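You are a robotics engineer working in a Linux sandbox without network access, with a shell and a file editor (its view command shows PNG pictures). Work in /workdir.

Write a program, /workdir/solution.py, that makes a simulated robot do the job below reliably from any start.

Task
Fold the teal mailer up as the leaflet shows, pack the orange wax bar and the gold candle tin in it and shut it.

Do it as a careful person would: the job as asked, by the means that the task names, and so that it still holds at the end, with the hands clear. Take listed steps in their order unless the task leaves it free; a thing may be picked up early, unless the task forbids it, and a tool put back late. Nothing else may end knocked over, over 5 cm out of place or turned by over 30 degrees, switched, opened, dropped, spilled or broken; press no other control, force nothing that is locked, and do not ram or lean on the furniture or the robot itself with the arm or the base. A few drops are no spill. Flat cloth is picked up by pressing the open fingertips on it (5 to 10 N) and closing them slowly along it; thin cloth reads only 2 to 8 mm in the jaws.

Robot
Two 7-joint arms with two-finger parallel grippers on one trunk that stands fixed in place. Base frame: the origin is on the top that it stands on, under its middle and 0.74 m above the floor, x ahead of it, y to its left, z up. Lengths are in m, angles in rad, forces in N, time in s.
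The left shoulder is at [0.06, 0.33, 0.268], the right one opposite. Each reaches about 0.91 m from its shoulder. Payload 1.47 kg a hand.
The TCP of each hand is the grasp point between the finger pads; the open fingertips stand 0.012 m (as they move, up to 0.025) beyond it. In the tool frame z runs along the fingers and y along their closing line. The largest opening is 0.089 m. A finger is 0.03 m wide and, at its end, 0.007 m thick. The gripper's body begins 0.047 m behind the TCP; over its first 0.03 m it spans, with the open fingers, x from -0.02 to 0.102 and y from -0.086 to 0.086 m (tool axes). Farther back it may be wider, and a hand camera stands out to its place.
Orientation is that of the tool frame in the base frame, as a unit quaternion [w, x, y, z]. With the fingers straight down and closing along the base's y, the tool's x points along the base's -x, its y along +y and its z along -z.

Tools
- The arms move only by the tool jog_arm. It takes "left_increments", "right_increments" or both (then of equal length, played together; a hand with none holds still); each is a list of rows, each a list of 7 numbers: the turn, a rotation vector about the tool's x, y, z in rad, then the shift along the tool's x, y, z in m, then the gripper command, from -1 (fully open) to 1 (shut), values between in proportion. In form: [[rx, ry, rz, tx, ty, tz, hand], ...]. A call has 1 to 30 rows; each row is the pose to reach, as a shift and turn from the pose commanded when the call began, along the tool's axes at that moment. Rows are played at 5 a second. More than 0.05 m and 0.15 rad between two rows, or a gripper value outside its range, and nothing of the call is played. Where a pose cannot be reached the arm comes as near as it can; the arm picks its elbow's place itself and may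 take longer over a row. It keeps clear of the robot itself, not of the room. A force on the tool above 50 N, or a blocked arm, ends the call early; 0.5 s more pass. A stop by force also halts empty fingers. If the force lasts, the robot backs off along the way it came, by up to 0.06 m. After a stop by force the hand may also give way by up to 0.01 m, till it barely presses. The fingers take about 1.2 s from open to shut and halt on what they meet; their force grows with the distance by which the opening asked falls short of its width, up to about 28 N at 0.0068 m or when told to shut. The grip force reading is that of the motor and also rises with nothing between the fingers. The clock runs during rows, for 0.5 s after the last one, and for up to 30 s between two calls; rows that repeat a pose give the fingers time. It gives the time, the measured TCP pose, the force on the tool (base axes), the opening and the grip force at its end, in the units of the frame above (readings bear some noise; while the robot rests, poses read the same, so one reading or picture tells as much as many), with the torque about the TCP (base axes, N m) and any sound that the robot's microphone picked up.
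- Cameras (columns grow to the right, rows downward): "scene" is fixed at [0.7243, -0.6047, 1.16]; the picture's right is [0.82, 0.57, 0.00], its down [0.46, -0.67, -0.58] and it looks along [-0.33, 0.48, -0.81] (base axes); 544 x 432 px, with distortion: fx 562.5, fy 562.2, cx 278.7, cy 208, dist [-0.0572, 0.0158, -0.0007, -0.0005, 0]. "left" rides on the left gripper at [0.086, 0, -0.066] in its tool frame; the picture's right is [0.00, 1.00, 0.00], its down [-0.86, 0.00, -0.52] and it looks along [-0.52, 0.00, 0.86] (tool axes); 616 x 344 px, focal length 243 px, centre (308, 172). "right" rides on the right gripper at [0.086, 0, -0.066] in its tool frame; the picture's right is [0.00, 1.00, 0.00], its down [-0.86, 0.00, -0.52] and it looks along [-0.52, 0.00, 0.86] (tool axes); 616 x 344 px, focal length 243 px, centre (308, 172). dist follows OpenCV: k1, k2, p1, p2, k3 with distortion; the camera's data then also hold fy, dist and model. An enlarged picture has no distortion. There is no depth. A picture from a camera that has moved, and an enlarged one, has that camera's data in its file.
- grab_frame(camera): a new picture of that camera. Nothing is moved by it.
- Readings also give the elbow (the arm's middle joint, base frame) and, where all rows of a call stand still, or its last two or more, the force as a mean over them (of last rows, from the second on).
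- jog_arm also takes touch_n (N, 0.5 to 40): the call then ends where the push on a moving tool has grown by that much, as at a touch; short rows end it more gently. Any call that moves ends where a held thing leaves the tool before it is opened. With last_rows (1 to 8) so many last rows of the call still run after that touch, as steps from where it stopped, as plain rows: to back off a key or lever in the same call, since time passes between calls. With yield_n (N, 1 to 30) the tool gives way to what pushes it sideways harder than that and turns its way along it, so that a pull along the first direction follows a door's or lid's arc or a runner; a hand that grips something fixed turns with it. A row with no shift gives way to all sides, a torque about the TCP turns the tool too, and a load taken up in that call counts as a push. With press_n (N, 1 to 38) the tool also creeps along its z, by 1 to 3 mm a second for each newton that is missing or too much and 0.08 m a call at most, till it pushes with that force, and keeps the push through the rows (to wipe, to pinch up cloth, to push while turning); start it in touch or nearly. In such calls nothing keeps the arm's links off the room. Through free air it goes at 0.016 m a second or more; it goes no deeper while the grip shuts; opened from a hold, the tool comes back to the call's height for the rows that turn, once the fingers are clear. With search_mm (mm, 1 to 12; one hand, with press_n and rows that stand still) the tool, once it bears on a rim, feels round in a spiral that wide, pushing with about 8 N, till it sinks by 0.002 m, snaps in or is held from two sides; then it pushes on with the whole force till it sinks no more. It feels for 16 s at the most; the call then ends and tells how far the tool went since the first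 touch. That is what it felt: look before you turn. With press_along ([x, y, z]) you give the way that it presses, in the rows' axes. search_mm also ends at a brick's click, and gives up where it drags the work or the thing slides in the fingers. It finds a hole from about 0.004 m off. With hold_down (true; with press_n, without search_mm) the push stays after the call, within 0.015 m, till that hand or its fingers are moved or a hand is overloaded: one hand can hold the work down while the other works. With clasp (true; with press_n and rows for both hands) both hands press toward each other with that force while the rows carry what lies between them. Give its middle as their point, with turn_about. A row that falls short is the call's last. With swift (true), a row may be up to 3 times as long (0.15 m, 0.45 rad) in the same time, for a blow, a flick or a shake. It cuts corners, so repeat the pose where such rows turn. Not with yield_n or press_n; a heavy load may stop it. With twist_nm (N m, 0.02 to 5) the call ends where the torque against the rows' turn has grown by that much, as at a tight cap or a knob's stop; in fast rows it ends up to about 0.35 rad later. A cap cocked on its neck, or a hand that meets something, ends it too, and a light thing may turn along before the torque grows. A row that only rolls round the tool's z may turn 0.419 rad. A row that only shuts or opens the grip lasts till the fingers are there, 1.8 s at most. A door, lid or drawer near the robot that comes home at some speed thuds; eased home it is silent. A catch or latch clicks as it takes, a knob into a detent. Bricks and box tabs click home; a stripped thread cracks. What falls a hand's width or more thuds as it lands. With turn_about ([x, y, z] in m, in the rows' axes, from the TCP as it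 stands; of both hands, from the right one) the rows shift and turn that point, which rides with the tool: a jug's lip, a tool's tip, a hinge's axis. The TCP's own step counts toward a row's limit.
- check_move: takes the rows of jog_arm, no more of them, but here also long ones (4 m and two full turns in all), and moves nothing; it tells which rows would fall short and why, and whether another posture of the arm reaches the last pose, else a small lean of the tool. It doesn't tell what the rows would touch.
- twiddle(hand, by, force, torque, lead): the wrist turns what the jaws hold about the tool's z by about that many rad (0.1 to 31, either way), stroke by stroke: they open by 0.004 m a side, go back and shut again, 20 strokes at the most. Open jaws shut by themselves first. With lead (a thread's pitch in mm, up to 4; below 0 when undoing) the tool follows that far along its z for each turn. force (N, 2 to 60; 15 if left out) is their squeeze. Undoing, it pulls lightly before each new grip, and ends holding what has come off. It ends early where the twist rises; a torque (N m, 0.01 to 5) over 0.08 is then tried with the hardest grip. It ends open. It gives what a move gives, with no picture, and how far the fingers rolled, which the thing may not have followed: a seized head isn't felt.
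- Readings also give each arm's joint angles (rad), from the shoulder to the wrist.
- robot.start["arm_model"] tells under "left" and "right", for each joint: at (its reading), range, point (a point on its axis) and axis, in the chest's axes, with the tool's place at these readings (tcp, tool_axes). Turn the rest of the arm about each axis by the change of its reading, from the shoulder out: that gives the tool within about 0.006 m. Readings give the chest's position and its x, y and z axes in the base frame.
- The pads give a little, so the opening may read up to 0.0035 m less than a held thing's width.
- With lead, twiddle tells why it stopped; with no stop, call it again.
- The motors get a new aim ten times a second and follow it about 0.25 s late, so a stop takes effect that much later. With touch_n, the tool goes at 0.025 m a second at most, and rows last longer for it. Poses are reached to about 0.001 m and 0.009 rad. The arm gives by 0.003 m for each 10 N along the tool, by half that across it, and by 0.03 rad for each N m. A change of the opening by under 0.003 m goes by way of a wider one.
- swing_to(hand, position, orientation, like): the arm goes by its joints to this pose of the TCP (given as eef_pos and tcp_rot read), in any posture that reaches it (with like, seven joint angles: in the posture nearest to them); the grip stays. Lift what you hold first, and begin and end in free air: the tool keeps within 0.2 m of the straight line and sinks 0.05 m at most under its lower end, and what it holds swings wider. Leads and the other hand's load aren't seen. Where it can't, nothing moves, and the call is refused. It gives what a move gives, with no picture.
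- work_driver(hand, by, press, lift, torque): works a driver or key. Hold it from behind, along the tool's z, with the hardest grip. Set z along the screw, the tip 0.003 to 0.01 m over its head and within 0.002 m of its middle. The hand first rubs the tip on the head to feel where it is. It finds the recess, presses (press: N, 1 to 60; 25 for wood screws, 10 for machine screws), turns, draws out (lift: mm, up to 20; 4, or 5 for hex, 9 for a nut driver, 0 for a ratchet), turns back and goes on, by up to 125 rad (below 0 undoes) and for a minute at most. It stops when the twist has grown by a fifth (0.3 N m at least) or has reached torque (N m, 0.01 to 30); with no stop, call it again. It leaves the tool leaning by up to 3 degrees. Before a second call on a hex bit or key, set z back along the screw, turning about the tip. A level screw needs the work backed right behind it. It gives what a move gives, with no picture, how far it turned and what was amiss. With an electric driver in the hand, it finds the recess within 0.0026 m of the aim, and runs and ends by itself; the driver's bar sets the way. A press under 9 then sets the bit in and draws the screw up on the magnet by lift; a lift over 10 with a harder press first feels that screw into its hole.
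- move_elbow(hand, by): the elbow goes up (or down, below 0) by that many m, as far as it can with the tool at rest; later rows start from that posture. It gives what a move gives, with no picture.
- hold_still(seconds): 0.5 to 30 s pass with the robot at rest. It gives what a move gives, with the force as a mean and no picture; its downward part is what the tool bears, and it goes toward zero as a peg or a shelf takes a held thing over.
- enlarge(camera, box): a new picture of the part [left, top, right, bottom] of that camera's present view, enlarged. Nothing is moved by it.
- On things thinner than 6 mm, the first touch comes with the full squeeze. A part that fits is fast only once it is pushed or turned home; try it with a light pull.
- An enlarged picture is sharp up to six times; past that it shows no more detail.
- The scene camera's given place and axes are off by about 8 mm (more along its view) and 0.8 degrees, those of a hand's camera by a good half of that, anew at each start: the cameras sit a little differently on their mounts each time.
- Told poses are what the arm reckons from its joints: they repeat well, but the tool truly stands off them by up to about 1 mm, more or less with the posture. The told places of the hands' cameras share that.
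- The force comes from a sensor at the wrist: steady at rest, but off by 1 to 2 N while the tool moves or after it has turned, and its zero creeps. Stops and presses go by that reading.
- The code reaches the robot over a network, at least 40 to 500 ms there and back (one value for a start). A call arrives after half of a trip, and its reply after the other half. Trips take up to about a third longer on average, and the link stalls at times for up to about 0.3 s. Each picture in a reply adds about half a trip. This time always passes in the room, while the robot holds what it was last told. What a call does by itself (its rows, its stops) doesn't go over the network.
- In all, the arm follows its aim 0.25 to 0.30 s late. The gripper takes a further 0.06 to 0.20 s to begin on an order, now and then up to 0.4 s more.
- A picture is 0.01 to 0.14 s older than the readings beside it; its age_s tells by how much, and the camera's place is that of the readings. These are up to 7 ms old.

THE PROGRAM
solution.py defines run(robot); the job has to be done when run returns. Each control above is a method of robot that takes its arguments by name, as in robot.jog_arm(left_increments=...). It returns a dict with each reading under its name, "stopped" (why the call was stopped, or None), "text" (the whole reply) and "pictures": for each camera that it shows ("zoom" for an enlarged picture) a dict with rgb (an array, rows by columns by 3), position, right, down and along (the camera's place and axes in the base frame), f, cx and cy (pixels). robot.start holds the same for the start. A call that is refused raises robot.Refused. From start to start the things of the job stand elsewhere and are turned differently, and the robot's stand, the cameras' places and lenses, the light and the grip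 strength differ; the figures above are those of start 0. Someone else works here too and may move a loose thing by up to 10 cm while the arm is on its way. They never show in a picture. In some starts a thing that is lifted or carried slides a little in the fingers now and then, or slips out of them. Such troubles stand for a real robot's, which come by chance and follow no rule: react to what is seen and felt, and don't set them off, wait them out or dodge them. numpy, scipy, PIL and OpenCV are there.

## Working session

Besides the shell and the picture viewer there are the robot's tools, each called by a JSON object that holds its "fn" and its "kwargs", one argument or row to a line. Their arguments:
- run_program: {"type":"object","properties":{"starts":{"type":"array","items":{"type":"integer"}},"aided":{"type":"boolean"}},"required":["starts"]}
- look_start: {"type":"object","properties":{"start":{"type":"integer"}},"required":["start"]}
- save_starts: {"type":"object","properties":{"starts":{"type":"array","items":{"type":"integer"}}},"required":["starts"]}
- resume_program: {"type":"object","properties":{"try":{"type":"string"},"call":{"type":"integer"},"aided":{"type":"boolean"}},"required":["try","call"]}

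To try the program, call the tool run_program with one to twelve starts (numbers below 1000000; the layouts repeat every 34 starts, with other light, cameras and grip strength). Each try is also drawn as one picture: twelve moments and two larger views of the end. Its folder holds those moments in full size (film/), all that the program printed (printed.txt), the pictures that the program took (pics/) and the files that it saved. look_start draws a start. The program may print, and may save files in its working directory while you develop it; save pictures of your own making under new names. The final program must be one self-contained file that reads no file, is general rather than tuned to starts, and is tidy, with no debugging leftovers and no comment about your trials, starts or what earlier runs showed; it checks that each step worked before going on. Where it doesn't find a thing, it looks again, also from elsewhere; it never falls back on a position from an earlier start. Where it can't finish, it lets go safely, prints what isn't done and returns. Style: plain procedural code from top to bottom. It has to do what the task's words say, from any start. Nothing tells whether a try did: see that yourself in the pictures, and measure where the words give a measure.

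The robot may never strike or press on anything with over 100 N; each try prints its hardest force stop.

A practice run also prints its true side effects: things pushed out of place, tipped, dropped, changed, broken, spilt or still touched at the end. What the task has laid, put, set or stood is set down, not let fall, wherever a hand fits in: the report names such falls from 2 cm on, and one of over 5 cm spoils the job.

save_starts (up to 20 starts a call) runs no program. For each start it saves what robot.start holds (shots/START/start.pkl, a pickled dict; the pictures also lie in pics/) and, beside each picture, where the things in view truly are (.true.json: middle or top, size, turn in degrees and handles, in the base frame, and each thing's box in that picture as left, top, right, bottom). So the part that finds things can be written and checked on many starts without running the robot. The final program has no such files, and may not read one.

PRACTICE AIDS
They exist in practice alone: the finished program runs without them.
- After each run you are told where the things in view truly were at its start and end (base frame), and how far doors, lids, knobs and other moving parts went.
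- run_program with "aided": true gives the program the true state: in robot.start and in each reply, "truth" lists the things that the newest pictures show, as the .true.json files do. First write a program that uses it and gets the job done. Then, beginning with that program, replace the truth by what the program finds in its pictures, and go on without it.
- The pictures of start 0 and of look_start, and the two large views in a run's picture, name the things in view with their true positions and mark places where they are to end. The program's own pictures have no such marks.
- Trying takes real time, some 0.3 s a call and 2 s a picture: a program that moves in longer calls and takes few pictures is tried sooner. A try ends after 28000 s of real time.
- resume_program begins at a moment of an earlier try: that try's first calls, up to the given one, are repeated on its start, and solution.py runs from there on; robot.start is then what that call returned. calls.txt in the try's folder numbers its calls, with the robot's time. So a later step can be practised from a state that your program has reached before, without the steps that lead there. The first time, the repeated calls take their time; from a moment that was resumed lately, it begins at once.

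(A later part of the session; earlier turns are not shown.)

```bash
cd /workdir && cat prog/d_pack.py prog/e_lid.py
```

```text
# ---------------------------------------------------------------- packing

def parked(side):
    return np.array([540.0, side * 270, 400]), pointing_down(0), 89


def beside_tray(lean=15, z=100, gap=85):
    return tip((200, -5, z), stance(-90, 0, -lean), gap)


def clearance(hand, joints, others):
    """The least room that an arm posture leaves to the mast, arm bases, mailer, goods and joint limits."""
    def to_block(point, low, high):
        return length(point - np.clip(point, low, high))

    elbow, arm, gripper = arm_balls(hand, joints)
    limits = np.array(state["model"][hand]["range"])
    room = [min((joints - limits[:, 0]).min(), (limits[:, 1] - joints).min(), joints[5]) * 200 - 20]
    for point, radius in elbow + arm + gripper:
        room += [length(point[:2]) - 25 - radius, to_block(point, (20, 0, 0), (20, 0, 110)) - 55 - radius,
                 485 - point[1] - radius]
    for point, radius in arm + gripper:
        room += [to_block(to_box(point), (-140, 55, 0), (140, 70, 230)) - radius,
                 to_block(to_box(point), (-100, -60, 0), (100, 60, 66)) - radius]
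    for point, radius in gripper:
        for shoulder in state["shoulder"].values():
            room += [length((point - shoulder)[:2]) - 75 - radius, length(point - shoulder) - 125 - radius]
        room += [length(point - np.r_[other[:2], 15]) - 28 - radius for other in others]
    return min(room)


def choose_grasps(name, place, others):
    """The hand that takes a good across its width with the most room on the way, and its poses, best first."""
    width = GOODS[name]["width"]
    if name == "wax bar":
        headings = [(place[2] + flip + skew, abs(skew)) for flip in (0, 180) for skew in (0, -15, 15, -30, 30)]
    else:
        headings = [(heading, 0) for heading in range(-120, 121, 20)]
    choices = []
    for hand in SIDE:
        first = plain_posture(hand, beside_tray())
        for (heading, skew), lean in itertools.product(headings, (12, 20, 28)):
            if cos(heading) < -0.8:
                continue
            axes = pointing_down(heading, lean)
            position = np.r_[place[:2], 2 + 15 * sin(lean)] - axes[:, 2] * tip_reach(width)
            grasp = position, axes, width + 24 + skew / 2
            joints, room = first, 30
            for pose in rows_between(beside_tray(), drawn_back(grasp, 50), 1, 6) + [grasp]:
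                joints, miss = solve_joints(hand, joints, pose, 2)
                room = min(room, clearance(hand, joints, others), 60 - miss)
            choices.append((room + min(room, 10) - skew / 3 - abs(joints[6]) - lean / 8, hand, grasp))
    choices.sort(key=lambda choice: -choice[0])
    return choices[0][1], [grasp for _, hand, grasp in choices if hand == choices[0][1]]


def find_goods(names, attempt):
    """Look over the table until the first of these goods is seen; gives all that were seen on the way."""
    lookouts = [("left", 340, 200, 0), ("left", 290, 110, -40), ("left", 400, 300, 10)]
    lookouts = lookouts[attempt % 3:] + lookouts[:attempt % 3] + [("right", 400, -300, 0)]
    seen = {}
    for count, (hand, x, y, heading) in enumerate(lookouts):
        swing(hand, (np.array([x, y, 280.0]), pointing_down(heading), 89))
        view = take_view(hand)
        seen.update({name: place for name in names if (place := see_good(view, name)) is not None})
        if len(seen) == len(names) or (names[0] in seen and count > 0):
            return seen
    raise RuntimeError("the " + names[0] + " was not found")


def pick_up(names, attempt):
    """Try to lift the first of these goods; gives the hand that holds it, or None."""
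    name, seen = names[0], find_goods(names, attempt)
    place = seen.pop(name)
    hand, grasps = choose_grasps(name, place, list(seen.values()))
    go(HAND[-SIDE[hand]], parked(-SIDE[hand]))
    swing(hand, shifted(beside_tray(), 0, -60, 160))
    go(hand, beside_tray())
    grasp = next((grasp for grasp in grasps[:8] if reachable(hand, drawn_back(grasp, 50), grasp)), grasps[0])
    go(hand, drawn_back(grasp, 50))
    near = see_good(take_view(hand), name)
    if near is not None and length((near - place)[:2]) < 15:
        grasp = grasp[0] + np.r_[(near - place)[:2], 0], grasp[1], grasp[2]
        go(hand, drawn_back(grasp, 25), speed=80)
        if feel_to(hand, grasp, 4) < 3:
            set_gap(hand, 0)
            if holds(hand, name):
                go(hand, shifted(state[hand], dz=30), speed=60)
                return hand
            set_gap(hand, grasp[2])
        go(hand, drawn_back(grasp, 50))
    go(hand, beside_tray(), shifted(beside_tray(), 0, -60, 160), parked(SIDE[hand]))
    return None


def holds(hand, name):
    return abs(gap_of(hand) - GOODS[name]["width"]) < 5


def put_in(hand, name):
    """Carry a held good low over the table, then over the side wall, and set it down, unless it gets lost."""
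    slot = GOODS[name]["slot"]
    lean = np.degrees(np.arccos(-state[hand][1][2, 2]))
    height = 2 + 15 * sin(lean)
    go(hand, with_gap(beside_tray(lean, height + 30, GOODS[name]["width"]), 0), speed=150)
    if not holds(hand, name):
        return
    place = see_good(take_view(hand), name, 30, held=True)
    offset = 0 if place is None else np.clip(to_box(np.r_[place[:2], 0])[1] + 5, -20, 20)
    state["holder"] = hand
    locate()
    state["holder"] = None
    axes = stance(-90, -7 * np.sign(slot), -min(lean, 22))
    go(hand, *[tip((u, v, height + z), axes) for u, v, z in ((190, -5, 80), (slot, -5, 80), (slot, 5 - offset, 76))],
       speed=150)
    if holds(hand, name):
        go(hand, tip((slot, 5 - offset, height + 26), axes), speed=80)
        feel_to(hand, shifted(state[hand], dz=-23), 3)
        set_gap(hand, GOODS[name]["width"] + 9)


def tidy_tray(hand):
    """Look into the tray and set right what lies in the way of flap or wings; gives the goods that are in it."""
    side = SIDE[hand]
    for chances in (2, 1, 0):
        go(hand, shifted(state[hand], 0, -8, max(0, 135 - state[hand][0][2])),
           tip((-10 * side, -30, 135), outward(side, 5, -5), 80))
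        view = take_view(hand)
        inside = {name: place for name in GOODS if (place := see_good(view, name, 3)) is not None
                  and (np.abs(to_box(np.r_[place[:2], 0])[:2]) < [90, 55]).all()}
        astray = [name for name, place in inside.items() if lies_astray(name, place)]
        if not astray or not chances:
            return list(inside)
        set_right(hand, astray[0], inside[astray[0]])


def lies_astray(name, place):
    u, v, _ = to_box(np.r_[place[:2], 0])
    rim = GOODS[name]["rim"] @ turn(UP, place[2] - state["box"][2])[:2, :2].T
    return abs(u - GOODS[name]["slot"]) > 15 or v + rim[:, 1].min() < -47


def set_right(hand, name, place):
    """Take a good that lies in the tray, raise it a little and set it down in its place."""
    good = GOODS[name]
    u, v, _ = to_box(np.r_[place[:2], 0])
    skew = (place[2] - state["box"][2]) % 180 - 90 if name == "wax bar" else 0
    if abs(skew) > 50:
        return
    grasp = with_gap(tip((u, v, 9), stance(skew - 90, -0.28 * u, -8), good["width"]), good["width"] + 13)
    goal = tip((good["slot"], 4, 10), stance(-90, -0.28 * good["slot"], -8), good["width"])
    go(hand, shifted(grasp, 0, -8, 90), shifted(grasp, dz=22), speed=120)
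    if feel_to(hand, grasp, 4) < 3:
        set_gap(hand, 0)
        if holds(hand, name):
            go(hand, shifted(state[hand], dz=6), with_gap(shifted(goal, dz=6), 0), speed=50)
            feel_to(hand, with_gap(goal, 0), 3)
        set_gap(hand, good["width"] + 9)


def pack_goods():
    hold_at(1, 66, WORK_Y - 20, 90)
    let_go()
    move({hand: [parked(SIDE[hand])] for hand in SIDE})
    names = list(GOODS)
    for attempt in range(10):
        hand = pick_up(names, attempt)
        if hand is not None:
            put_in(hand, names[0])
            inside = tidy_tray(hand)
            names = [name for name in names if name not in inside]
            go(hand, tip((0, -90, 230), stance(-90), 89), parked(SIDE[hand]))
        if not names:
            return
    raise RuntimeError("the " + names[0] + " could not be brought into the mailer")


# ---------------------------------------------------------------- shutting the lid

def on_lid(u, radius):
    """The point of the open lid that lies `radius` above its hinge."""
    back, lid = state["fold"]["back"], state["fold"]["back"] + state["fold"]["lid"]
    return np.array([u, 56.5 + 62.6 * cos(back) + radius * cos(lid), 1.5 + 62.6 * sin(back) + radius * sin(lid)])


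def hold_flap(side):
    hand = HAND[side]
    for _ in range(3):
        approach(hand, lambda: [tip((side * 150, -30, 255), outward(side, 15), 50),
                                tip(on_lid(side * 55, 128) + 63 * UP, outward(side, 15), 50)])
        go(hand, tip(on_lid(side * 40, 128), outward(side, 15), 50))
        go(hand, tip(on_lid(side * 40, 128), outward(side, 15)))
        if 1.5 < gap_of(hand) < 6:
            state["holder"] = hand
            return
        go(hand, with_gap(state[hand], 50), with_gap(shifted(state[hand], dz=70), 50))
    raise RuntimeError("the tuck flap could not be gripped")


def fold_wing(side):
    def pushing(angle):
        point = on_lid(side * 87.2, 66) + [side * (42 * cos(angle) + 1.5 * sin(angle)),
                                           1.5 * cos(angle) - 42 * sin(angle), 0]
        axes = outward(side, np.interp(angle, [0, 70], [3, 15]), np.interp(angle, [30, 150], [-8, -30]))
        return tip_against(point, (side * sin(angle), cos(angle), 0), axes)

    hand = HAND[side]
    hold_flap(-side)
    for _ in range(2):
        go(hand, *[shifted(pushing(0), side * du, dv) for du, dv in ((38, -50), (36, 22), (0, 22))])
        go(hand, *[pushing(angle) for angle in range(0, 155, 11)], speed=100)
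        dwell(5)
        rest({hand: [pushing(angle) for angle in range(140, 69, -10)] + [tip((side * 150, -10, 150), pushing(70)[1])]})
        state["fold"]["wing", side] = 89
        if crease_angle(locate(), ("wing", side), (89, 40, 0)) == 89:
            return
    raise RuntimeError("a wing of the lid still stands out")


def fold_wings_and_flap():
    rest({hand: [] for hand in SIDE})
    hold_at(-1, 62, -35, 90)
    let_go()
    fold_wing(1)
    set_gap("right", 40)
    state["holder"] = None
    rest({"right": [shifted(state["right"], -15, 0, 60), tip((-170, -20, 240), outward(-1, 15), 40)]})
    fold_wing(-1)

    go("right", *[tip((u, -15, z), outward(-1, 15), 0, (-15, 0, 0)) for u, z in ((-135, 120), (-95, 80))])
    go("right", shifted(state["right"], dz=-15), speed=30)
    press_down("right", 24)
    _, v, z = on_lid(0, 110.4)
    gripping = state["left"]
    go("left", *[pitched(gripping, v, z, angle) for angle in range(10, 101, 10)])
    dwell(4)
    go("left", *[pitched(gripping, v, z, angle) for angle in range(90, 59, -10)])
    set_gap("left", 30)
    go("left", drawn_back(state["left"], 60), tip((30, -10, 270), stance(0, 8), 46))
    swing("left", state["left"], twist=0.3)
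    state["holder"], state["fold"]["flap"] = "right", 57
    if crease_angle(locate(), "flap", (57, 10)) != 57:
        raise RuntimeError("the tuck flap is not creased")


def shut_lid():
    """Cup lid and flap between the open fingers, lead the flap in behind the front wall, press home."""
    def cupping(slope, tuck):
        droop = tuck - slope
        point = (10, 61.5 - 110.4 * cos(slope) - 34 * cos(droop) - 1.5 * sin(droop),
                 64 + 110.4 * sin(slope) - 34 * sin(droop) + 1.5 * cos(droop))
        return tip(point, stance(0, 8, min(15, slope - 44)), 46, (0, 23, 0))

    def pressing(slope, radius, lean):
        return tip((10, 57 - radius * cos(slope), 67.5 + radius * sin(slope)), stance(0, 8, lean), 46, (0, -23, 0))

    first = cupping(atan2(110, 61.5 - on_lid(0, 110.4)[1]), 58)
    go("left", shifted(first, dz=50), first)
    go("left", *[cupping(*step) for step in ((80, 90), (70, 102), (59, 108), (45, 108), (34, 108), (23, 106))],
       speed=45)
    go("left", pressing(19, 75, -8), speed=40)
    press_down("right", 22)
    go("left", pressing(10, 82, 5), pressing(0, 85, 5), pressing(-3, 85, 5), speed=35)
    dwell(4)
    home = measured("left")[0][2] < pressing(0, 85, 5)[0][2] + 1
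    rest({hand: [shifted(state[hand], dz=50)] for hand in SIDE})
    state["holder"] = None
    state["fold"].update(dict.fromkeys(("back", "lid", "flap", ("wing", 1), ("wing", -1)), 90))
    if not home or crease_angle(locate(), "lid", (90, 75, 60, 30)) != 90:
        raise RuntimeError("the lid stands open")


# ---------------------------------------------------------------- the job

STEPS = (("finding the mailer", survey),
         ("raising the front wall", raise_front_wall),
         ("raising the back wall", raise_back_wall),
         ("folding the four ears in", fold_all_ears),
         ("rolling and locking the side walls", roll_both_side_walls),
         ("packing the wax bar and the candle tin", pack_goods),
         ("folding the lid's wings and tuck flap", fold_wings_and_flap),
         ("shutting the lid", shut_lid))


def begin(robot):
    model, chest = robot.start["arm_model"], np.array(robot.start["chest position"]) * 1000
    state.update(robot=robot, reading=robot.start, model=model, chest=chest, clicks=0, holder=None,
                 box=np.zeros(3), fold={}, white={}, mounts={hand: np.zeros(6) for hand in SIDE},
                 shoulder={hand: chest + np.array(model[hand]["point"][0]) * 1000 for hand in SIDE})
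    state.update({hand: measured(hand) for hand in SIDE})


def stand_clear():
    """Open both hands and draw them back along their fingers."""
    for hand in SIDE:
        try:
            set_gap(hand, min(89, max(state[hand][2], gap_of(hand) + 15)))
            go(hand, drawn_back(state[hand], 80), speed=80)
        except (RuntimeError, state["robot"].Refused) as trouble:
            print("The", hand, "hand could not draw back:", trouble)


def run(robot):
    begin(robot)
    for number, (_, step) in enumerate(STEPS):
        try:
            step()
        except (RuntimeError, robot.Refused) as trouble:
            stand_clear()
            print("Stopped:", trouble)
            print("Not done:", "; ".join(title for title, _ in STEPS[number:]))
            return
    print("The mailer is folded, packed and shut.")
```

```bash
cd /workdir && sed -n '/^== 1/,$p' runs/059_start15/say.txt | cut -c1-220
```

```text
== 1 raise_front_wall call 10 edge 402.0 M(287 -120 2 108 0) bar(76 148 9 -159 0) tin(297 297 10 71 0)
11 18s stand_aside swing_to right |  !!['[0.211, 1.094]']
12 21s drag_to_edge swing_to left |  !!['[0.211, 1.094]']
13 23s drag_to_edge L Fr(-1 -4 -6) |  !!['[0.211, 1.094]']
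14 24s drag_to_edge L Fr(-1 -4 -6) |  !!['[0.211, 1.094]']
15 25s drag_to_edge L e(-1 0 3) Fr(-1 -4 -6) |  !!['[0.211, 1.094]']
16 26s feel_to L e(27 86 3) Fr(-1 -4 -6) | M(294 -121 2 108 0) !!['[0.211, 1.094]', 'STOP stopped in row 5 (left hand): the force on the tool changed by as much']
17 27s drag_to_edge L Fr(-1 -4 -6) |  !!['[0.211, 1.094]']
19   fit 0.97 (293.9 -123.0 107.8) d(0 -2 0) err(-0.1 -2.0 -0.2) 
20 28s drag_to_edge swing_to left |  !!['[0.211, 1.094]']
21 29s drag_to_edge L Fr(-1 -4 -6) |  !!['[0.211, 1.094]']
22 30s drag_to_edge L Fr(-1 -4 -6) |  !!['[0.211, 1.094]']
23 34s feel_to L e(7 19 2) Fr(-1 -4 -6) | M(324 -125 2 107 0) !!['[0.211, 1.094]', 'STOP stopped in row 17 (left hand): the force on the tool changed by as muc']
24 36s drag_to_edge L e(1 2 -3) Fr(-1 -4 -6) |  !!['[0.211, 1.094]']
26   fit 0.97 (324.2 -127.3 107.6) d(-2 -5 -0) err(0.2 -3.3 -0.4) 
27 37s drag_to_edge swing_to left |  !!['[0.211, 1.094]']
28 38s drag_to_edge L Fr(-1 -4 -6) |  !!['[0.211, 1.094]']
29 39s drag_to_edge L Fr(-1 -4 -6) |  !!['[0.211, 1.094]']
30 40s feel_to L Fr(-1 -4 -6) | M(332 -125 2 108 0) !!['[0.211, 1.094]']
31 42s drag_to_edge L Fr(-1 -4 -6) |  !!['[0.211, 1.094]']
33   fit 0.98 (332.3 -127.9 107.7) d(-2 -1 0) err(0.3 -2.9 -0.3) 
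34 45s raise_front_ L R Fr(1 -3 -7) |  !!['[0.211, 1.094]']
36   fit 0.97 (332.3 -126.3 107.5) d(-0 2 -0) err(0.3 -1.3 -0.5) 
37 47s raise_front_ L e(-1 -0 7) q(1.4 0.4 -0.3 2.4 -0.4 0.1 2.3) Fl(6 1 14) Fr(1 -3 -7) |  !!['[0.211, 1.094]']
38 48s press_down L e(-2 -0 10) q(1.4 0.4 -0.3 2.4 -0.4 0.1 2.3) Fl(6 -0 18) Fr(1 -3 -7) |  !!['[0.211, 1.094]']
39 49s raise_front_ Fl(6 -0 18) R Fr(1 -3 -7) |  !!['[0.211, 1.094]']
40 55s raise_front_ Fl(4 1 17) R Fr(1 -6 -6) | F=131 M(333 -128 2 107 0) !!['[0.211, 1.094]']
41 56s overfold Fl(4 1 17) R e(0 -4 4) Fr(2 -8 -2) | F=135 !!['[0.211, 1.094]']
42 57s overfold Fl(4 1 17) R e(0 -7 9) Fr(1 -9 11) | F=137 fe-=-4 fe+=-4 !!['[0.211, 1.094]']
43 58s overfold Fl(4 1 16) R e(0 -10 13) Fr(-1 -11 20) | F=140 fe-=-9 fe+=-9 !!['[0.211, 1.094]']
44 65s overfold hold_still  | F=142 fe-=-16 fe+=-16 !!['[0.211, 1.094]']
45 67s raise_front_ Fl(3 1 17) R Fr(1 -3 -6) | F=84 fe-=-3 fe+=-3 !!['[0.211, 1.094]']
46 70s raise_front_ L R Fr(-1 -3 -6) |  !!['[0.211, 1.094]']
47 72s raise_front_ swing_to left |  !!['[0.211, 1.094]']
49   fit 0.95 (332.9 -128.5 107.2) d(1 -2 -0) err(0.9 -1.5 0.2) fe+=-2 fe-=0
   check front 84 (0 -371 -847)
== 2 raise_back_wall call 49 edge 402.0 F=84 fe-=-3 fe+=-3 M(332 -127 2 107 0) bar(76 148 9 -159 0) tin(297 297 10 71 0)
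50 73s approach R |  !!['[0.211, 1.094]']
52   fit 0.95 (332.8 -128.7 107.1) d(-0 -0 -0) err(0.8 -1.7 0.1) fe-=-3
53 75s hold_front R |  !!['[0.211, 1.094]']
54 77s hold_front R g2.7 | F=90 !!['[0.211, 1.094]']
55 78s slide_to L R g2.7 | M(361 -134 2 90 0) !!['[0.211, 1.094]']
57   fit 0.94 (361.0 -136.6 90.0) d(-1 -2 0) err(0.0 -2.6 0.0) fe+=-1 fe-=-3
58 80s let_go R | F=84 !!['[0.211, 1.094]']
59 82s let_go R |  !!['[0.211, 1.094]']
60 83s approach L |  !!['[0.211, 1.094]']
62   fit 0.88 (362.4 -136.2 90.3) d(1 0 0) err(1.4 -2.2 0.3) front=84 fe+=-3 fe-=0
63 85s hold_front L |  !!['[0.211, 1.094]']
64 87s hold_front L g2.7 | F=90 !!['[0.211, 1.094]']
65 88s slide_to L g2.7 R | M(384 -132 2 90 0) !!['[0.211, 1.094]']
67   fit 0.84 (384.2 -132.9 90.1) d(0 2 0) err(0.2 -0.9 0.1) fe-=-3
68 94s raise_back_w R |  !!['[0.211, 1.094]']
69 98s raise_back_w R |  !!['[0.211, 1.094]']
70 101s raise_back_w L g2.7 | F=88 M(389 -130 12 90 37) !!['[0.211, 1.094]']
71 102s raise_back_w R q(1.4 -0.7 0.5 3.0 -0.5 1.0 -1.0) |  !!['[0.211, 1.094]']
72 103s raise_back_w L g2.7 | F=90 M(388 -130 12 90 32) !!['[0.211, 1.094]']
73 105s raise_back_w L g2.7 R | F=88 M(348 -131 32 90 30) !!['[0.211, 1.094]']
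74 106s raise_back_w L | F=83 !!['[0.211, 1.094]']
75 109s raise_back_w L |  !!['[0.211, 1.094]']
76 111s raise_back_w L e(-2 -1 5) Fl(1 3 12) | B=18 fe+=-5 o+=4 lid=12 tk=4 M(345 -131 20 92 12) !!['[0.211, 1.094]']
77 111s press_down L e(-3 -1 5) Fl(-2 3 12) | B=29 M(343 -132 13 92 6) !!['[0.211, 1.094]']
78 112s press_down L e(-4 -2 8) Fl(-2 3 15) | B=34 M(343 -132 9 91 4) !!['[0.211, 1.094]']
79 113s press_down L e(-5 -3 11) Fl(-2 3 21) |  !!['[0.211, 1.094]']
   check back 35 (0 -597 -1006)
81 116s raise_back_w Fl(-2 4 22) R | B=96 o+=-0 lid=4 tk=1 M(343 -132 2 91 0) !!['[0.211, 1.094]']
82 118s raise_back_w Fl(-2 3 21) R | B=135 lid=1 w+=-4 !!['[0.211, 1.094]']
83 120s overfold Fl(-2 3 21) R e(0 2 2) Fr(-0 9 8) | B=140 be-=-5 be+=-6 !!['[0.211, 1.094]']
84 121s overfold Fl(-1 1 21) R e(1 2 5) Fr(-2 8 12) | B=143 be-=-12 be+=-13 M(347 -131 2 92 0) !!['[0.211, 1.094]']
85 121s overfold Fl(-1 2 21) R e(1 2 5) Fr(-2 9 14) | B=145 be-=-18 be+=-18 !!['[0.211, 1.094]']
86 128s overfold hold_still  | B=148 be-=-28 be+=-28 w+=-8 !!['[0.211, 1.094]']
87 130s raise_back_w Fl(-0 1 21) R | B=123 be-=-12 be+=-12 w+=-4 !!['[0.211, 1.094]']
88 132s raise_back_w Fl(-0 2 20) R |  !!['[0.211, 1.094]']
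89 135s raise_back_w L R | B=86 !!['[0.211, 1.094]']
90 140s raise_back_w swing_to right |  !!['[0.211, 1.094]']
91 142s raise_back_w R Fr(0 -3 -6) |  !!['[0.211, 1.094]']
92 144s raise_back_w L R |  !!['[0.211, 1.094]']
93 145s raise_back_w swing_to left |  !!['[0.211, 1.094]']
94 146s raise_back_w swing_to right |  !!['[0.211, 1.094]']
   check back 85 (0 -542 -1147 -1352 -1262)
98   fit 0.90 (346.0 -132.5 92.6) d(3 0 3) err(-1.0 -1.5 0.6) fe+=1 fe-=-3 lid=-1 back=87
== 3 fold_all_ears call 98 edge 402.0 F=83 B=86 fe-=-3 fe+=-4 be-=-12 be+=-12 w+=-4 M(347 -131 2 92 0) bar(76 148 9 -159 0) tin(297 297 10 71 0)
99 152s approach L Fr(0 -3 -6) |  !!['[0.211, 1.094]']
101   fit 0.85 (345.5 -131.7 92.7) d(-0 1 0) err(-1.5 -0.7 0.7) fe+=-5 fe-=-4 lid=-3 back=87
102 154s hold_front L |  !!['[0.211, 1.094]']
103 156s hold_front L g2.7 | F=90 M(345 -130 2 93 0) !!['[0.211, 1.094]']
104 158s slide_to L g2.7 q(0.6 0.3 0.3 2.5 0.7 -0.0 -0.9) R Fr(-2 -4 -6) | B=83 M(365 -133 2 120 0) !!['[0.211, 1.094]']
106   fit 0.88 (364.8 -134.4 119.9) d(-2 1 -0) err(-0.2 -1.4 -0.1) fe-=-2 lid=0 back=83
107 161s fold_ears R |  !!['[0.211, 1.094]']
108 167s fold_ears R Fr(-1 -4 -7) | B=76 be-=141 !!['[0.211, 1.094]']
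109 172s fold_ears hold_still  |  !!['[0.211, 1.094]']
110 175s fold_ears R Fr(-1 -3 -7) | be-=81 !!['[0.211, 1.094]']
111 178s fold_ears R |  !!['[0.211, 1.094]']
112 182s fold_ears R Fr(-3 -3 -6) | fe-=147 !!['[0.211, 1.094]']
113 187s fold_ears hold_still  |  !!['[0.211, 1.094]']
114 190s fold_ears R | fe-=85 !!['[0.211, 1.094]']
   check fe- 87 (0 -134)
116 192s fold_ears R Fr(-2 -3 -6) |  !!['[0.211, 1.094]']
118   fit 0.92 (365.3 -134.3 120.1) d(1 0 0) err(-0.7 -1.3 0.1) lid=0 back=75
   check be- 83 (0 -39 -79)
119 194s slide_to L g2.7 R | M(363 -134 2 95 0) !!['[0.211, 1.094]']
120 196s let_go L | F=84 !!['[0.211, 1.094]']
121 201s let_go L |  !!['[0.211, 1.094]']
122 202s let_go swing_to left |  !!['[0.211, 1.094]']
123 204s approach R |  !!['[0.211, 1.094]']
125   fit 0.89 (362.9 -136.2 94.8) d(1 -1 -0) err(-0.1 -2.2 -0.2) front=84 lid=-1 back=76
126 205s hold_front R |  !!['[0.211, 1.094]']
127 207s hold_front R g2.7 | F=90 !!['[0.211, 1.094]']
128 209s slide_to L R g2.7 | M(367 -109 2 70 0) !!['[0.211, 1.094]']
130   fit 0.88 (366.4 -111.4 70.3) d(-1 -1 0) err(-0.6 -2.4 0.3) fe+=-2 lid=-3 back=76
131 212s fold_ears L |  !!['[0.211, 1.094]']
132 218s fold_ears L e(18 -9 1) Fl(25 -5 3) Fr(-21 4 -2) | B=88 be+=65 o-=2 o+=-2 M(348 -141 5 73 2) !!['[0.211, 1.094]']
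133 223s fold_ears hold_still  | be+=62 M(346 -147 5 74 2) !!['[0.211, 1.094]']
134 226s fold_ears L | F=87 B=83 be+=44 M(357 -137 6 70 3) !!['[0.211, 1.094]']
135 229s fold_ears L |  !!['[0.211, 1.094]']
136 233s fold_ears L | fe+=-1 !!['[0.211, 1.094]']
137 238s fold_ears hold_still  |  !!['[0.211, 1.094]']
138 241s fold_ears L |  !!['[0.211, 1.094]']
   check fe+ 87 (0 -57)
140 243s fold_ears L |  !!['[0.211, 1.094]']
142   fit 0.55 (360.1 -126.9 70.6) d(-6 -15 0) err(3.1 10.1 0.6) lid=1 back=83
142   fit 0.82 (355.1 -140.9 70.5) d(-1 -2 0) err(-1.9 -3.9 0.5) lid=0 back=80
   check be+ 83 (0 -75 -163)
== 4 roll_both_side_walls call 142 edge 402.0 F=87 B=83 fe-=85 be-=80 be+=44 o+=-2 w+=-4 M(357 -137 6 70 3) bar(76 148 9 -159 0) tin(297 297 10 71 0)
143 246s slide_to L R g2.7 | M(370 -130 6 90 3) !!['[0.211, 1.094]']
145   fit 0.80 (368.9 -133.6 90.0) d(-0 1 0) err(-0.1 -3.6 0.0) lid=2 back=79
146 249s straighten_b L |  !!['[0.211, 1.094]']
147 251s straighten_b L | F=92 B=93 o-=-2 lid=17 tk=3 M(369 -131 12 89 3) !!['[0.211, 1.094]']
148 254s straighten_b hold_still  |  !!['[0.211, 1.094]']
149 257s straighten_b L | F=87 B=86 o-=1 lid=5 M(369 -131 6 90 3) !!['[0.211, 1.094]']
151   fit 0.79 (368.7 -133.8 90.0) d(-0 -0 -0) err(-0.3 -2.8 0.0) lid=3 back=84
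152 260s straighten_b L | tk=2 !!['[0.211, 1.094]']
153 262s straighten_b L Fr(-0 -6 -4) | F=92 B=93 o-=-2 lid=18 M(370 -131 12 89 4) !!['[0.211, 1.094]']
154 265s straighten_b hold_still  |  !!['[0.211, 1.094]']
155 268s straighten_b L | F=87 B=87 o-=1 lid=7 M(369 -131 6 90 3) !!['[0.211, 1.094]']
157   fit 0.80 (368.7 -133.1 90.0) d(-0 1 -0) err(-0.3 -2.1 -0.0) lid=4 back=85
158 272s roll_side_wa L |  !!['[0.211, 1.094]']
159 279s roll_side_wa L e(-0 -3 5) Fr(-1 -0 -9) | F=90 o+=1 t+=46 !!['[0.211, 1.094]']
160 281s roll_side_wa L e(-11 -14 36) Fl(8 1 48) Fr(-7 -6 -26) | F=92 B=85 M(367 -135 4 90 4) !!['[0.211, 1.094]']
FAILED RuntimeError('a move ended early: stopped in row 2 (left hand): the force on the tool passed its limit at 53 N (the readings are from after the stop) (hand on the other arm); the commanded pose is now the measured
```

```bash
cd /workdir && python - <<'P'
import json
for l in open('runs/059_start15/log.jsonl'):
    d=json.loads(l)
    if d['n']==132:
        print(d['r']['text']); print([k for k in d['r']])
P
sed -n '/^== 3/,/^== 4/p' runs/059_start23/say.txt | cut -c1-200; ls runs/059_start15 runs/059_start15/film; grep -c . runs/059_start*/say.txt; grep -l '1.094' runs/05*/say.txt
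```

```text
time_s: 218.4
left_eef_pos: [0.3926, -0.0224, 0.0386]
left_tcp_rot: [-0.013, 0.972, -0.095, -0.215]
left_force: [13.4, 21.6, 3.0]
left_torque: [-0.9, 0.53, 1.37]
left_finger_gap: 0.0
left_gripper_force: 20.1
left_joint angles: [0.613, 0.59, 0.119, 1.785, 0.178, 1.145, 0.424]
left_elbow: [0.2249, 0.2059, 0.483]
right_eef_pos: [0.3924, -0.1917, 0.0475]
right_tcp_rot: [0.093, -0.576, 0.809, 0.073]
right_force: [-10.6, -18.9, -2.2]
right_torque: [-0.09, 0.04, 0.86]
right_finger_gap: 0.0041
right_gripper_force: 25.8
right_joint angles: [0.243, -0.03, 0.134, 2.731, 0.593, 0.347, 1.73]
right_elbow: [0.1, -0.313, 0.562]
left joints allow a turn about the tool's z of: [4.189, -2.967]
chest position: [-0.0003, 0.0001, 0.2682]
chest axes: [[1.0, 0.0, 0.0001], [0.0, 1.0, -0.0001], [-0.0001, 0.0001, 1.0]]
head pan, tilt: [0.211, 1.094]
['stopped', 'text', 'time_s', 'left_eef_pos', 'left_tcp_rot', 'left_force', 'left_torque', 'left_finger_gap', 'left_gripper_force', 'left_joint angles', 'left_elbow', 'right_eef_pos', 'right_tcp_rot', 'right_force', 'right_torque', 'right_finger_gap', 'right_gripper_force', 'right_joint angles', 'right_elbow', "left joints allow a turn about the tool's z of", 'chest position', 'chest axes', 'head pan, tilt', 'truth']
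== 3 fold_all_ears call 120 edge 403.0 F=82 B=87 be-=-13 be+=-13 M(348 -134 2 93 0) bar(233 194 9 -3 0) tin(283 277 10 53 0)
121 178s approach L |  
123   fit 0.95 (347.5 -132.9 92.8) d(1 1 0) err(-0.5 1.1 -0.2) fe+=-2 fe-=-2 lid=3 be+=-14 back=87
124 180s hold_front L |  
125 181s hold_front L g2.8 | F=90 
126 184s slide_to L g2.8 q(0.7 0.3 0.3 2.5 0.8 -0.0 -0.9) R | B=84 M(368 -135 2 120 1) 
128   fit 0.93 (367.0 -133.8 120.3) d(-1 1 0) err(-1.0 1.2 0.3) fe-=-2 lid=-0 back=85
129 186s fold_ears R |  
130 192s fold_ears Fl(30 4 8) R e(-17 -4 4) Fr(-33 -4 2) | B=89 be-=64 o-=-4 o+=3 M(342 -107 7 115 3) 
131 197s fold_ears hold_still  |  
132 200s fold_ears R | F=88 B=82 fe-=2 be-=43 o-=2 o+=0 M(358 -117 7 120 3) 
133 203s fold_ears R |  
134 207s fold_ears R | fe-=-0 
135 212s fold_ears hold_still  |  
136 216s fold_ears R |  
   check fe- 87 (0 -14)
138 218s fold_ears R |  
140   fit 0.91 (355.7 -116.9 120.9) d(-11 17 1) err(-2.3 0.1 0.9) lid=-4 back=82
   check be- 83 (0 -26 -57)
141 222s slide_to L g3.2 R | M(365 -136 7 94 3) 
142 223s let_go L | F=83 M(364 -136 2 94 0) 
143 228s let_go L |  
144 230s approach R |  
146   fit 0.85 (363.6 -135.5 94.1) d(1 -0 -1) err(-0.4 0.5 0.1) front=80 lid=0 back=81
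147 231s hold_front R |  
148 233s hold_front R g2.8 | F=90 B=80 o-=0 
149 235s slide_to L R g2.8 | M(367 -111 2 70 0) 
151   fit 0.91 (367.1 -111.6 70.3) d(-1 -2 0) err(0.1 -0.6 0.3) fe+=-1 lid=4 back=78
152 238s fold_ears L |  
153 244s fold_ears L | B=77 be+=140 
154 249s fold_ears hold_still  |  
155 252s fold_ears L | be+=81 
156 255s fold_ears L |  
157 259s fold_ears L | fe+=151 
158 264s fold_ears hold_still  |  
159 268s fold_ears L | fe+=87 
   check fe+ 87 (0 -154)
161 269s fold_ears L |  
163   fit 0.86 (367.4 -112.2 70.3) d(0 -1 0) err(0.4 -1.2 0.3) lid=2 back=75
   check be+ 83 (0 -73 -152)
== 4 roll_both_side_walls call 163 edge 403.0 F=90 B=77 fe+=87 be-=43 be+=81 M(367 -111 2 70 0) bar(233 194 9 -3 0) tin(283 277 10 53 0)
runs/059_start15:
calls.txt
film
film.png
fits.pkl
log.jsonl
pics
printed.txt
say.txt
solution.py
stage0.pkl
stage1.pkl
stage2.pkl
stage3.pkl
stage4.pkl

runs/059_start15/film:
00_0s.png
01_21s.png
02_40s.png
03_65s.png
04_83s.png
05_106s.png
06_128s.png
07_152s.png
08_182s.png
09_218s.png
10_260s.png
11_282s.png
runs/059_start10/say.txt:244
runs/059_start11/say.txt:238
runs/059_start15/say.txt:147
runs/059_start23/say.txt:194
runs/059_start29/say.txt:212
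runs/059_start5/say.txt:242
runs/059_start6/say.txt:226
runs/059_start7/say.txt:235
runs/059_start15/say.txt
```

```bash
cd /workdir && cat > tools/ears.py <<'P'
import json,glob,sys
for f in sorted(glob.glob('runs/0[4-9]*/log.jsonl')):
    if int(f[5:8])<int(sys.argv[1]): continue
    T={}; prev=None
    for l in open(f):
        d=json.loads(l)
        P={k:dict(v) for k,v in T.items()}
        for t in d['r'].get('truth') or []: T[t['name'].replace('teal mailer ','')]=t
        for s in ('left','right'):
            k=s+' back ear'
            if k in P and P[k]['now']<5 and T[k]['now']>20:
                print(f[5:17].ljust(12),s[0],'o=%.1f t=%.1f B=%.1f be=%.1f F=%.1f tilt=%.1f z=%.1f'%(P[s+' outer wall']['now'],P[s+' wall top']['now'],P['back wall']['now'],P[k]['now'],P['front wall']['now'],P['teal mailer']['tilt'],P['teal mailer']['centre'][2]*1000),'-> %.0f'%T[k]['now'], 'JAM' if T[k]['now']<120 else '')
P
python tools/ears.py 54
```

```text
056_start13/ l o=0.0 t=0.0 B=82.5 be=-11.5 F=90.1 tilt=0.0 z=2.0 -> 145 
056_start13/ r o=0.2 t=0.6 B=76.1 be=-11.5 F=89.4 tilt=0.0 z=2.0 -> 142 
056_start14/ l o=0.0 t=0.0 B=82.0 be=-12.3 F=89.9 tilt=0.0 z=2.0 -> 145 
056_start14/ r o=0.2 t=0.6 B=77.5 be=-12.2 F=89.7 tilt=0.0 z=2.0 -> 147 
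056_start17/ l o=0.1 t=0.0 B=82.6 be=-13.4 F=89.8 tilt=0.0 z=2.0 -> 147 
056_start17/ r o=0.0 t=0.8 B=77.6 be=-13.3 F=89.6 tilt=0.0 z=2.0 -> 146 
058_start13/ l o=0.1 t=0.0 B=82.5 be=-12.4 F=89.5 tilt=0.0 z=2.0 -> 145 
058_start13/ r o=0.2 t=0.5 B=77.1 be=-12.4 F=89.2 tilt=0.0 z=2.0 -> 144 
058_start17/ l o=0.1 t=0.0 B=82.6 be=-10.9 F=89.3 tilt=1.0 z=2.0 -> 146 
058_start17/ r o=0.0 t=0.4 B=78.7 be=-10.9 F=89.5 tilt=0.0 z=2.0 -> 145 
058_start19/ l o=0.1 t=0.0 B=80.9 be=-11.9 F=89.9 tilt=0.0 z=2.0 -> 138 
058_start19/ r o=0.1 t=1.0 B=77.1 be=-11.9 F=89.8 tilt=0.0 z=2.0 -> 144 
058_start22/ l o=0.0 t=-0.0 B=83.4 be=-12.9 F=89.5 tilt=0.0 z=2.0 -> 138 
058_start22/ r o=0.1 t=0.5 B=76.8 be=-12.9 F=89.5 tilt=0.0 z=2.0 -> 138 
058_start24/ l o=0.0 t=0.0 B=82.3 be=-13.7 F=90.1 tilt=0.0 z=2.0 -> 139 
058_start24/ r o=0.0 t=0.5 B=77.1 be=-13.7 F=89.4 tilt=0.0 z=2.0 -> 140 
058_start28/ l o=0.0 t=0.0 B=81.5 be=-12.8 F=89.9 tilt=0.0 z=2.0 -> 138 
058_start28/ r o=0.1 t=0.6 B=76.7 be=-12.7 F=89.7 tilt=0.0 z=2.0 -> 145 
058_start3/l l o=0.0 t=0.0 B=84.2 be=-14.1 F=90.2 tilt=0.0 z=2.0 -> 139 
058_start3/l r o=0.1 t=0.5 B=77.0 be=-14.0 F=89.6 tilt=0.0 z=2.0 -> 144 
058_start33/ l o=0.2 t=0.0 B=83.7 be=-13.5 F=89.7 tilt=0.0 z=2.0 -> 140 
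058_start33/ r o=0.1 t=0.5 B=77.3 be=-13.4 F=89.2 tilt=0.0 z=2.0 -> 146 
058_start7/l l o=0.1 t=0.0 B=82.5 be=-14.5 F=89.8 tilt=0.0 z=2.0 -> 149 
058_start7/l r o=0.0 t=0.7 B=78.7 be=-14.4 F=89.5 tilt=0.0 z=2.0 -> 140 
059_start10/ l o=0.2 t=0.0 B=84.5 be=-12.5 F=89.5 tilt=0.0 z=2.0 -> 143 
059_start10/ r o=0.1 t=0.6 B=78.7 be=-12.4 F=89.8 tilt=0.0 z=2.0 -> 144 
059_start11/ l o=0.0 t=0.0 B=83.8 be=-14.0 F=89.6 tilt=0.0 z=2.0 -> 148 
059_start11/ r o=0.1 t=1.0 B=77.2 be=-14.0 F=89.7 tilt=0.0 z=2.0 -> 140 
059_start15/ l o=0.0 t=0.0 B=83.0 be=-12.1 F=89.7 tilt=0.0 z=2.0 -> 141 
059_start15/ r o=0.0 t=1.0 B=75.9 be=-12.1 F=89.4 tilt=0.0 z=2.0 -> 65 JAM
059_start23/ l o=0.0 t=0.0 B=83.9 be=-12.9 F=89.0 tilt=1.0 z=2.0 -> 64 JAM
059_start23/ r o=0.0 t=0.9 B=79.9 be=-12.9 F=89.6 tilt=0.0 z=2.0 -> 140 
059_start29/ l o=0.0 t=0.0 B=84.4 be=-12.8 F=89.6 tilt=0.0 z=2.0 -> 146 
059_start29/ r o=0.3 t=0.6 B=78.8 be=-12.7 F=89.7 tilt=0.0 z=2.0 -> 144 
059_start5/l l o=0.0 t=0.0 B=82.3 be=-11.1 F=89.9 tilt=0.0 z=2.0 -> 146 
059_start5/l r o=0.2 t=0.6 B=77.1 be=-11.1 F=89.0 tilt=1.0 z=2.0 -> 144 
059_start6/l l o=0.1 t=0.0 B=82.9 be=-12.2 F=89.4 tilt=0.0 z=2.0 -> 146 
059_start6/l r o=0.3 t=0.6 B=77.8 be=-12.2 F=89.4 tilt=0.0 z=2.0 -> 145 
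059_start7/l l o=0.2 t=0.0 B=82.7 be=-14.2 F=89.4 tilt=0.0 z=2.0 -> 149 
059_start7/l r o=0.0 t=0.6 B=78.8 be=-14.1 F=89.8 tilt=0.0 z=2.0 -> 143 
```

```bash
cd /workdir && ls runs/059_start23/pics | tail -30; cat tools/m.py
```

```text
179_right.json
179_right.png
190_left.json
190_left.png
192_left.json
192_left.png
193_right.json
193_right.png
196_left.json
196_left.png
197_right.json
197_right.png
203_left.json
203_left.png
204_right.json
204_right.png
223_left.json
223_left.png
224_right.json
224_right.png
228_left.json
228_left.png
229_right.json
229_right.png
247_left.json
247_left.png
248_right.json
248_right.png
249_scene.json
249_scene.png
import sys,glob,cv2,numpy as np,os
# m.py run cols scale pattern...
run=sorted(glob.glob(f'/workdir/runs/{sys.argv[1]}*'))[-1] if sys.argv[1]!='l' else sorted(glob.glob('/workdir/runs/*'),key=os.path.getmtime)[-1]
cols=int(sys.argv[2]); sc=float(sys.argv[3]); F=[]
for p in sys.argv[4:]: F+=sorted(glob.glob(f'{run}/{p}*.png' if '/' in p else f'{run}/pics/{p}*.png'))
I=[]
for f in F:
    im=cv2.imread(f); im=cv2.resize(im,None,fx=sc,fy=sc,interpolation=cv2.INTER_AREA if sc<1 else cv2.INTER_CUBIC); cv2.putText(im,os.path.basename(f)[:-4],(3,14),0,0.5,(0,255,255),1); I.append(im)
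h=max(i.shape[0] for i in I); w=max(i.shape[1] for i in I); rows=(len(I)+cols-1)//cols
O=np.zeros((rows*h,cols*w,3),np.uint8)
for k,i in enumerate(I): O[k//cols*h:k//cols*h+i.shape[0],k%cols*w:k%cols*w+i.shape[1]]=i
cv2.imwrite('/workdir/view/a.png',O); print(run,len(I),O.shape)
```

```bash
cd /workdir && ls runs/059_start23/pics | tr '\n' ' '; python tools/m.py 059_start23 2 1.3 127_ 128_ 137_ 140_; cat tools/mkx; sed -n 125,135p runs/059_start23/calls.txt | cut -c1-200
```

```text
000_left.json 000_left.png 000_right.json 000_right.png 000_scene.json 000_scene.png 007_left.json 007_left.png 008_right.json 008_right.png 011_left.json 011_left.png 012_right.json 012_right.png 022_left.json 022_left.png 023_right.json 023_right.png 030_left.json 030_left.png 031_right.json 031_right.png 038_left.json 038_left.png 039_right.json 039_right.png 046_left.json 046_left.png 047_right.json 047_right.png 054_left.json 054_left.png 055_right.json 055_right.png 062_left.json 062_left.png 063_right.json 063_right.png 066_left.json 066_left.png 067_right.json 067_right.png 083_left.json 083_left.png 084_right.json 084_right.png 086_left.json 086_left.png 087_right.json 087_right.png 093_left.json 093_left.png 094_right.json 094_right.png 099_left.json 099_left.png 100_right.json 100_right.png 105_left.json 105_left.png 106_right.json 106_right.png 122_left.json 122_left.png 140_left.json 140_left.png 141_right.json 141_right.png 142_left.json 142_left.png 143_right.json 143_right.png 146_left.json 146_left.png 147_right.json 147_right.png 151_left.json 151_left.png 152_right.json 152_right.png 164_right.json 164_right.png 166_left.json 166_left.png 167_right.json 167_right.png 173_left.json 173_left.png 174_right.json 174_right.png 178_left.json 178_left.png 179_right.json 179_right.png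 190_left.json 190_left.png 192_left.json 192_left.png 193_right.json 193_right.png 196_left.json 196_left.png 197_right.json 197_right.png 203_left.json 203_left.png 204_right.json 204_right.png 223_left.json 223_left.png 224_right.json 224_right.png 228_left.json 228_left.png 229_right.json 229_right.png 247_left.json 247_left.png 248_right.json 248_right.png 249_scene.json 249_scene.png /workdir/runs/059_start23 1 (447, 1602, 3)
#!/bin/bash
# mkx file [run stage]: dev build whose stage list is patched by an experiment file
cd /workdir; f=$1; shift
tools/mk 9 "$@"; cat $f >> solution.py; python -m py_compile solution.py
125 181.2 s jog_arm
126 183.5 s jog_arm
127 183.6 s grab_frame
128 183.8 s grab_frame
129 186.4 s jog_arm
130 192.4 s jog_arm
131 197.0 s hold_still
132 200.5 s jog_arm
133 202.9 s jog_arm
134 207.4 s jog_arm
135 212.0 s hold_still
```

View /workdir/view/a.png

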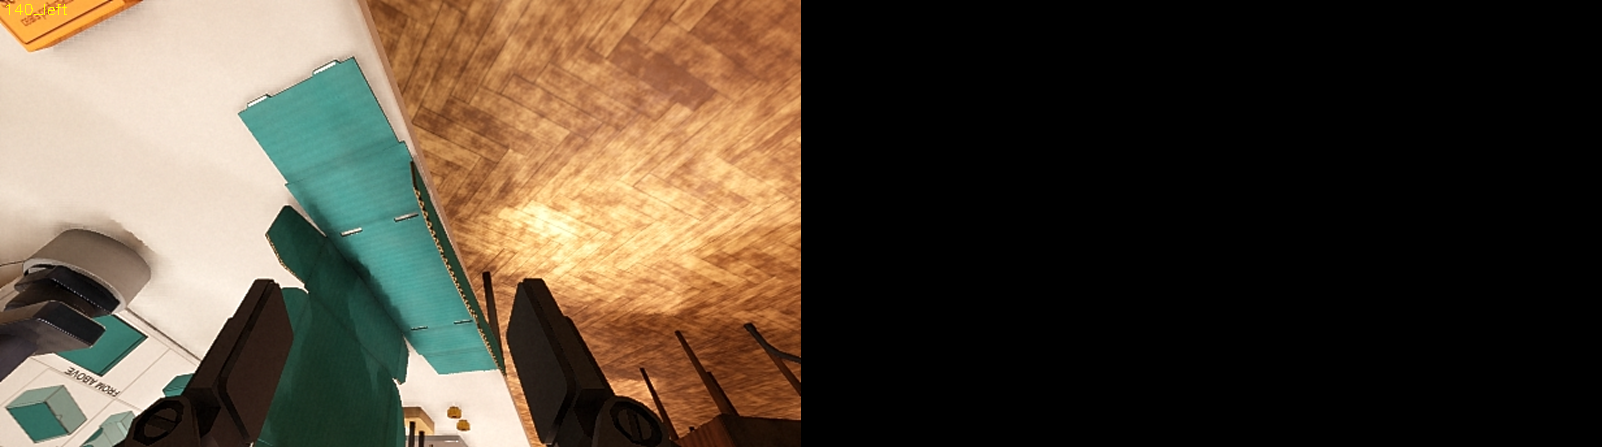

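```bash
cd /workdir && python tools/m.py 059_start23 2 1.3 152_ 164_ 166_ 167_
```

```text
/workdir/runs/059_start23 4 (894, 1602, 3)
```

View /workdir/view/a.png

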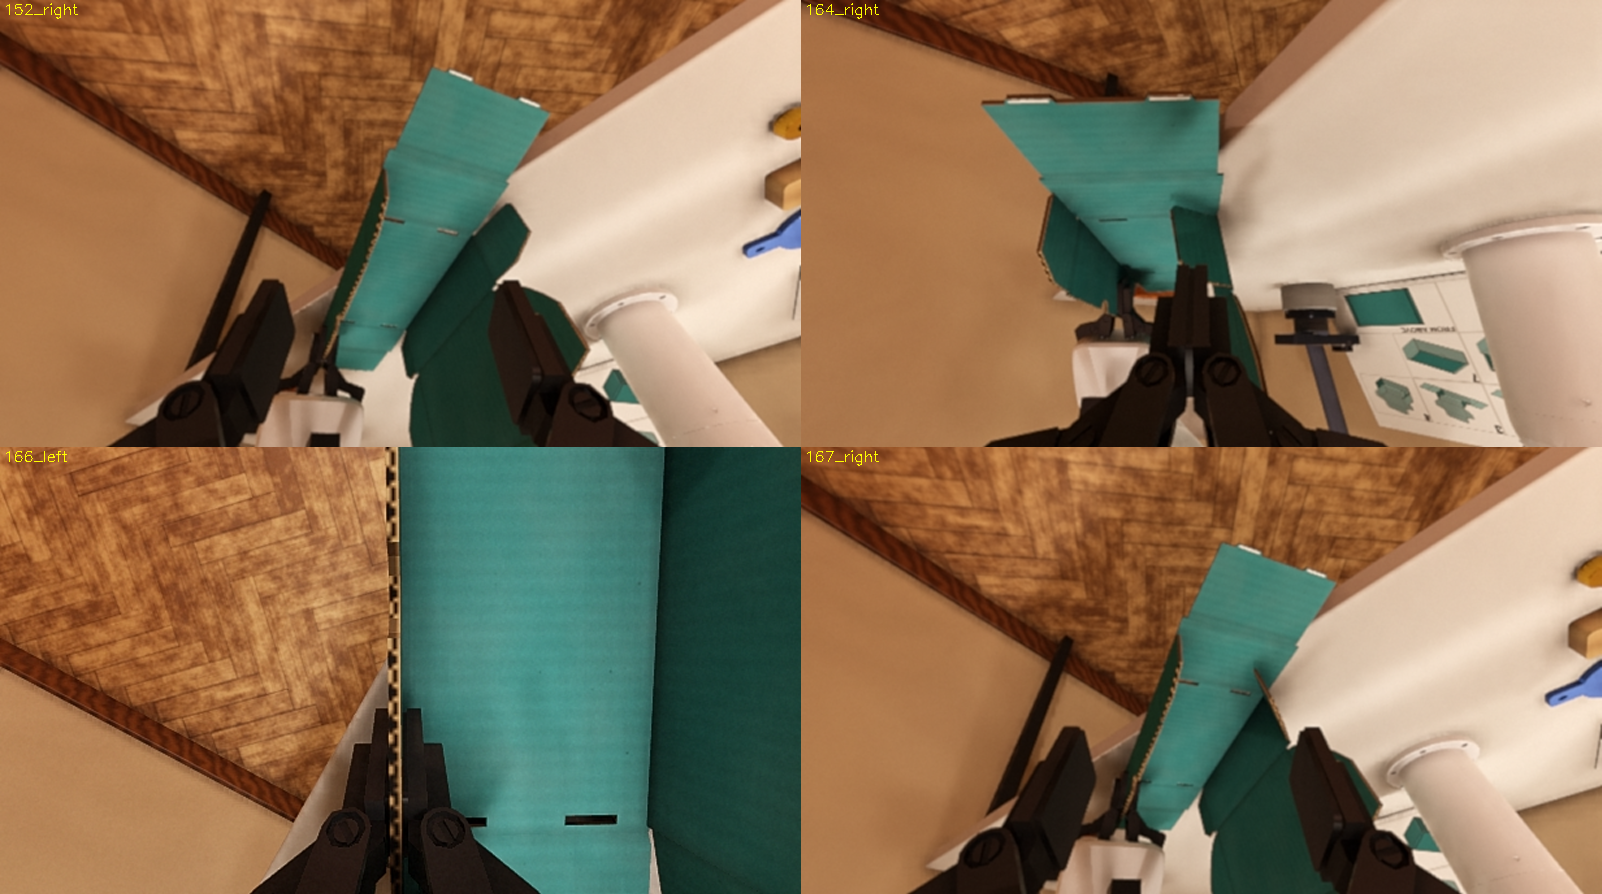

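```bash
cd /workdir && ls tools; cat tools/sw.py | head -60; cat tools/ed.py; ls *.md notes* 2>/dev/null
```

```text
b
dry.py
dry2.py
dryall.py
ears.py
ed.py
f
fitik.py
fits.py
gall.py
gd.py
goods.py
gr.py
hand.py
layouts.json
ld.py
m.py
mk
mkx
off.py
parts.py
post.py
rect.py
s
summ.py
sw.py
tr.py
import json,sys,glob
for run in sys.argv[1:]:
  for d in sorted(glob.glob(f'/workdir/runs/{run}*')):
    print(d)
    for l in open(d+'/log.jsonl'):
        d=json.loads(l); T={t['name'].replace('teal mailer ',''):t for t in d['r'].get('truth') or []}
        out=''
        for s in ('right','left'):
            g=lambda k:T[k]['now'] if k in T else float('nan')
            o,t,i=g(s+' outer wall'),g(s+' wall top'),g(s+' inner wall')
            if o>20 : out+=f" {s[0]} o={o:.1f} t={t:.1f} i={i:.1f} sum={o+t+i:.1f} fe={g(s+' front ear'):.1f} be={g(s+' back ear'):.1f}"
        if out: print(d['n'],f"F={g('front wall'):.1f} B={g('back wall'):.1f}",out,'CLICK'*d['r']['text'].count('click'))
import glob
def rep(a,b,n=1):
    hits=[f for f in sorted(glob.glob('/workdir/prog/*.py')) if a in open(f).read()]
    c=sum(open(f).read().count(a) for f in hits)
    assert c==n or (n==0 and c),(c,a)
    for f in hits: s=open(f).read(); open(f,'w').write(s.replace(a,b))
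def fn(name,text):
    import re
    for f in sorted(glob.glob('/workdir/prog/[a-y]*.py')):
        s=open(f).read(); m=re.search(r'^def '+name+r'\(.*?(?=^\n\n|\Z)',s,re.S|re.M)
        if m: open(f,'w').write(s[:m.start()]+(text.strip('\n')+'\n' if text else '')+s[m.end()+(0 if text else 2):]); return
    assert 0,name
```

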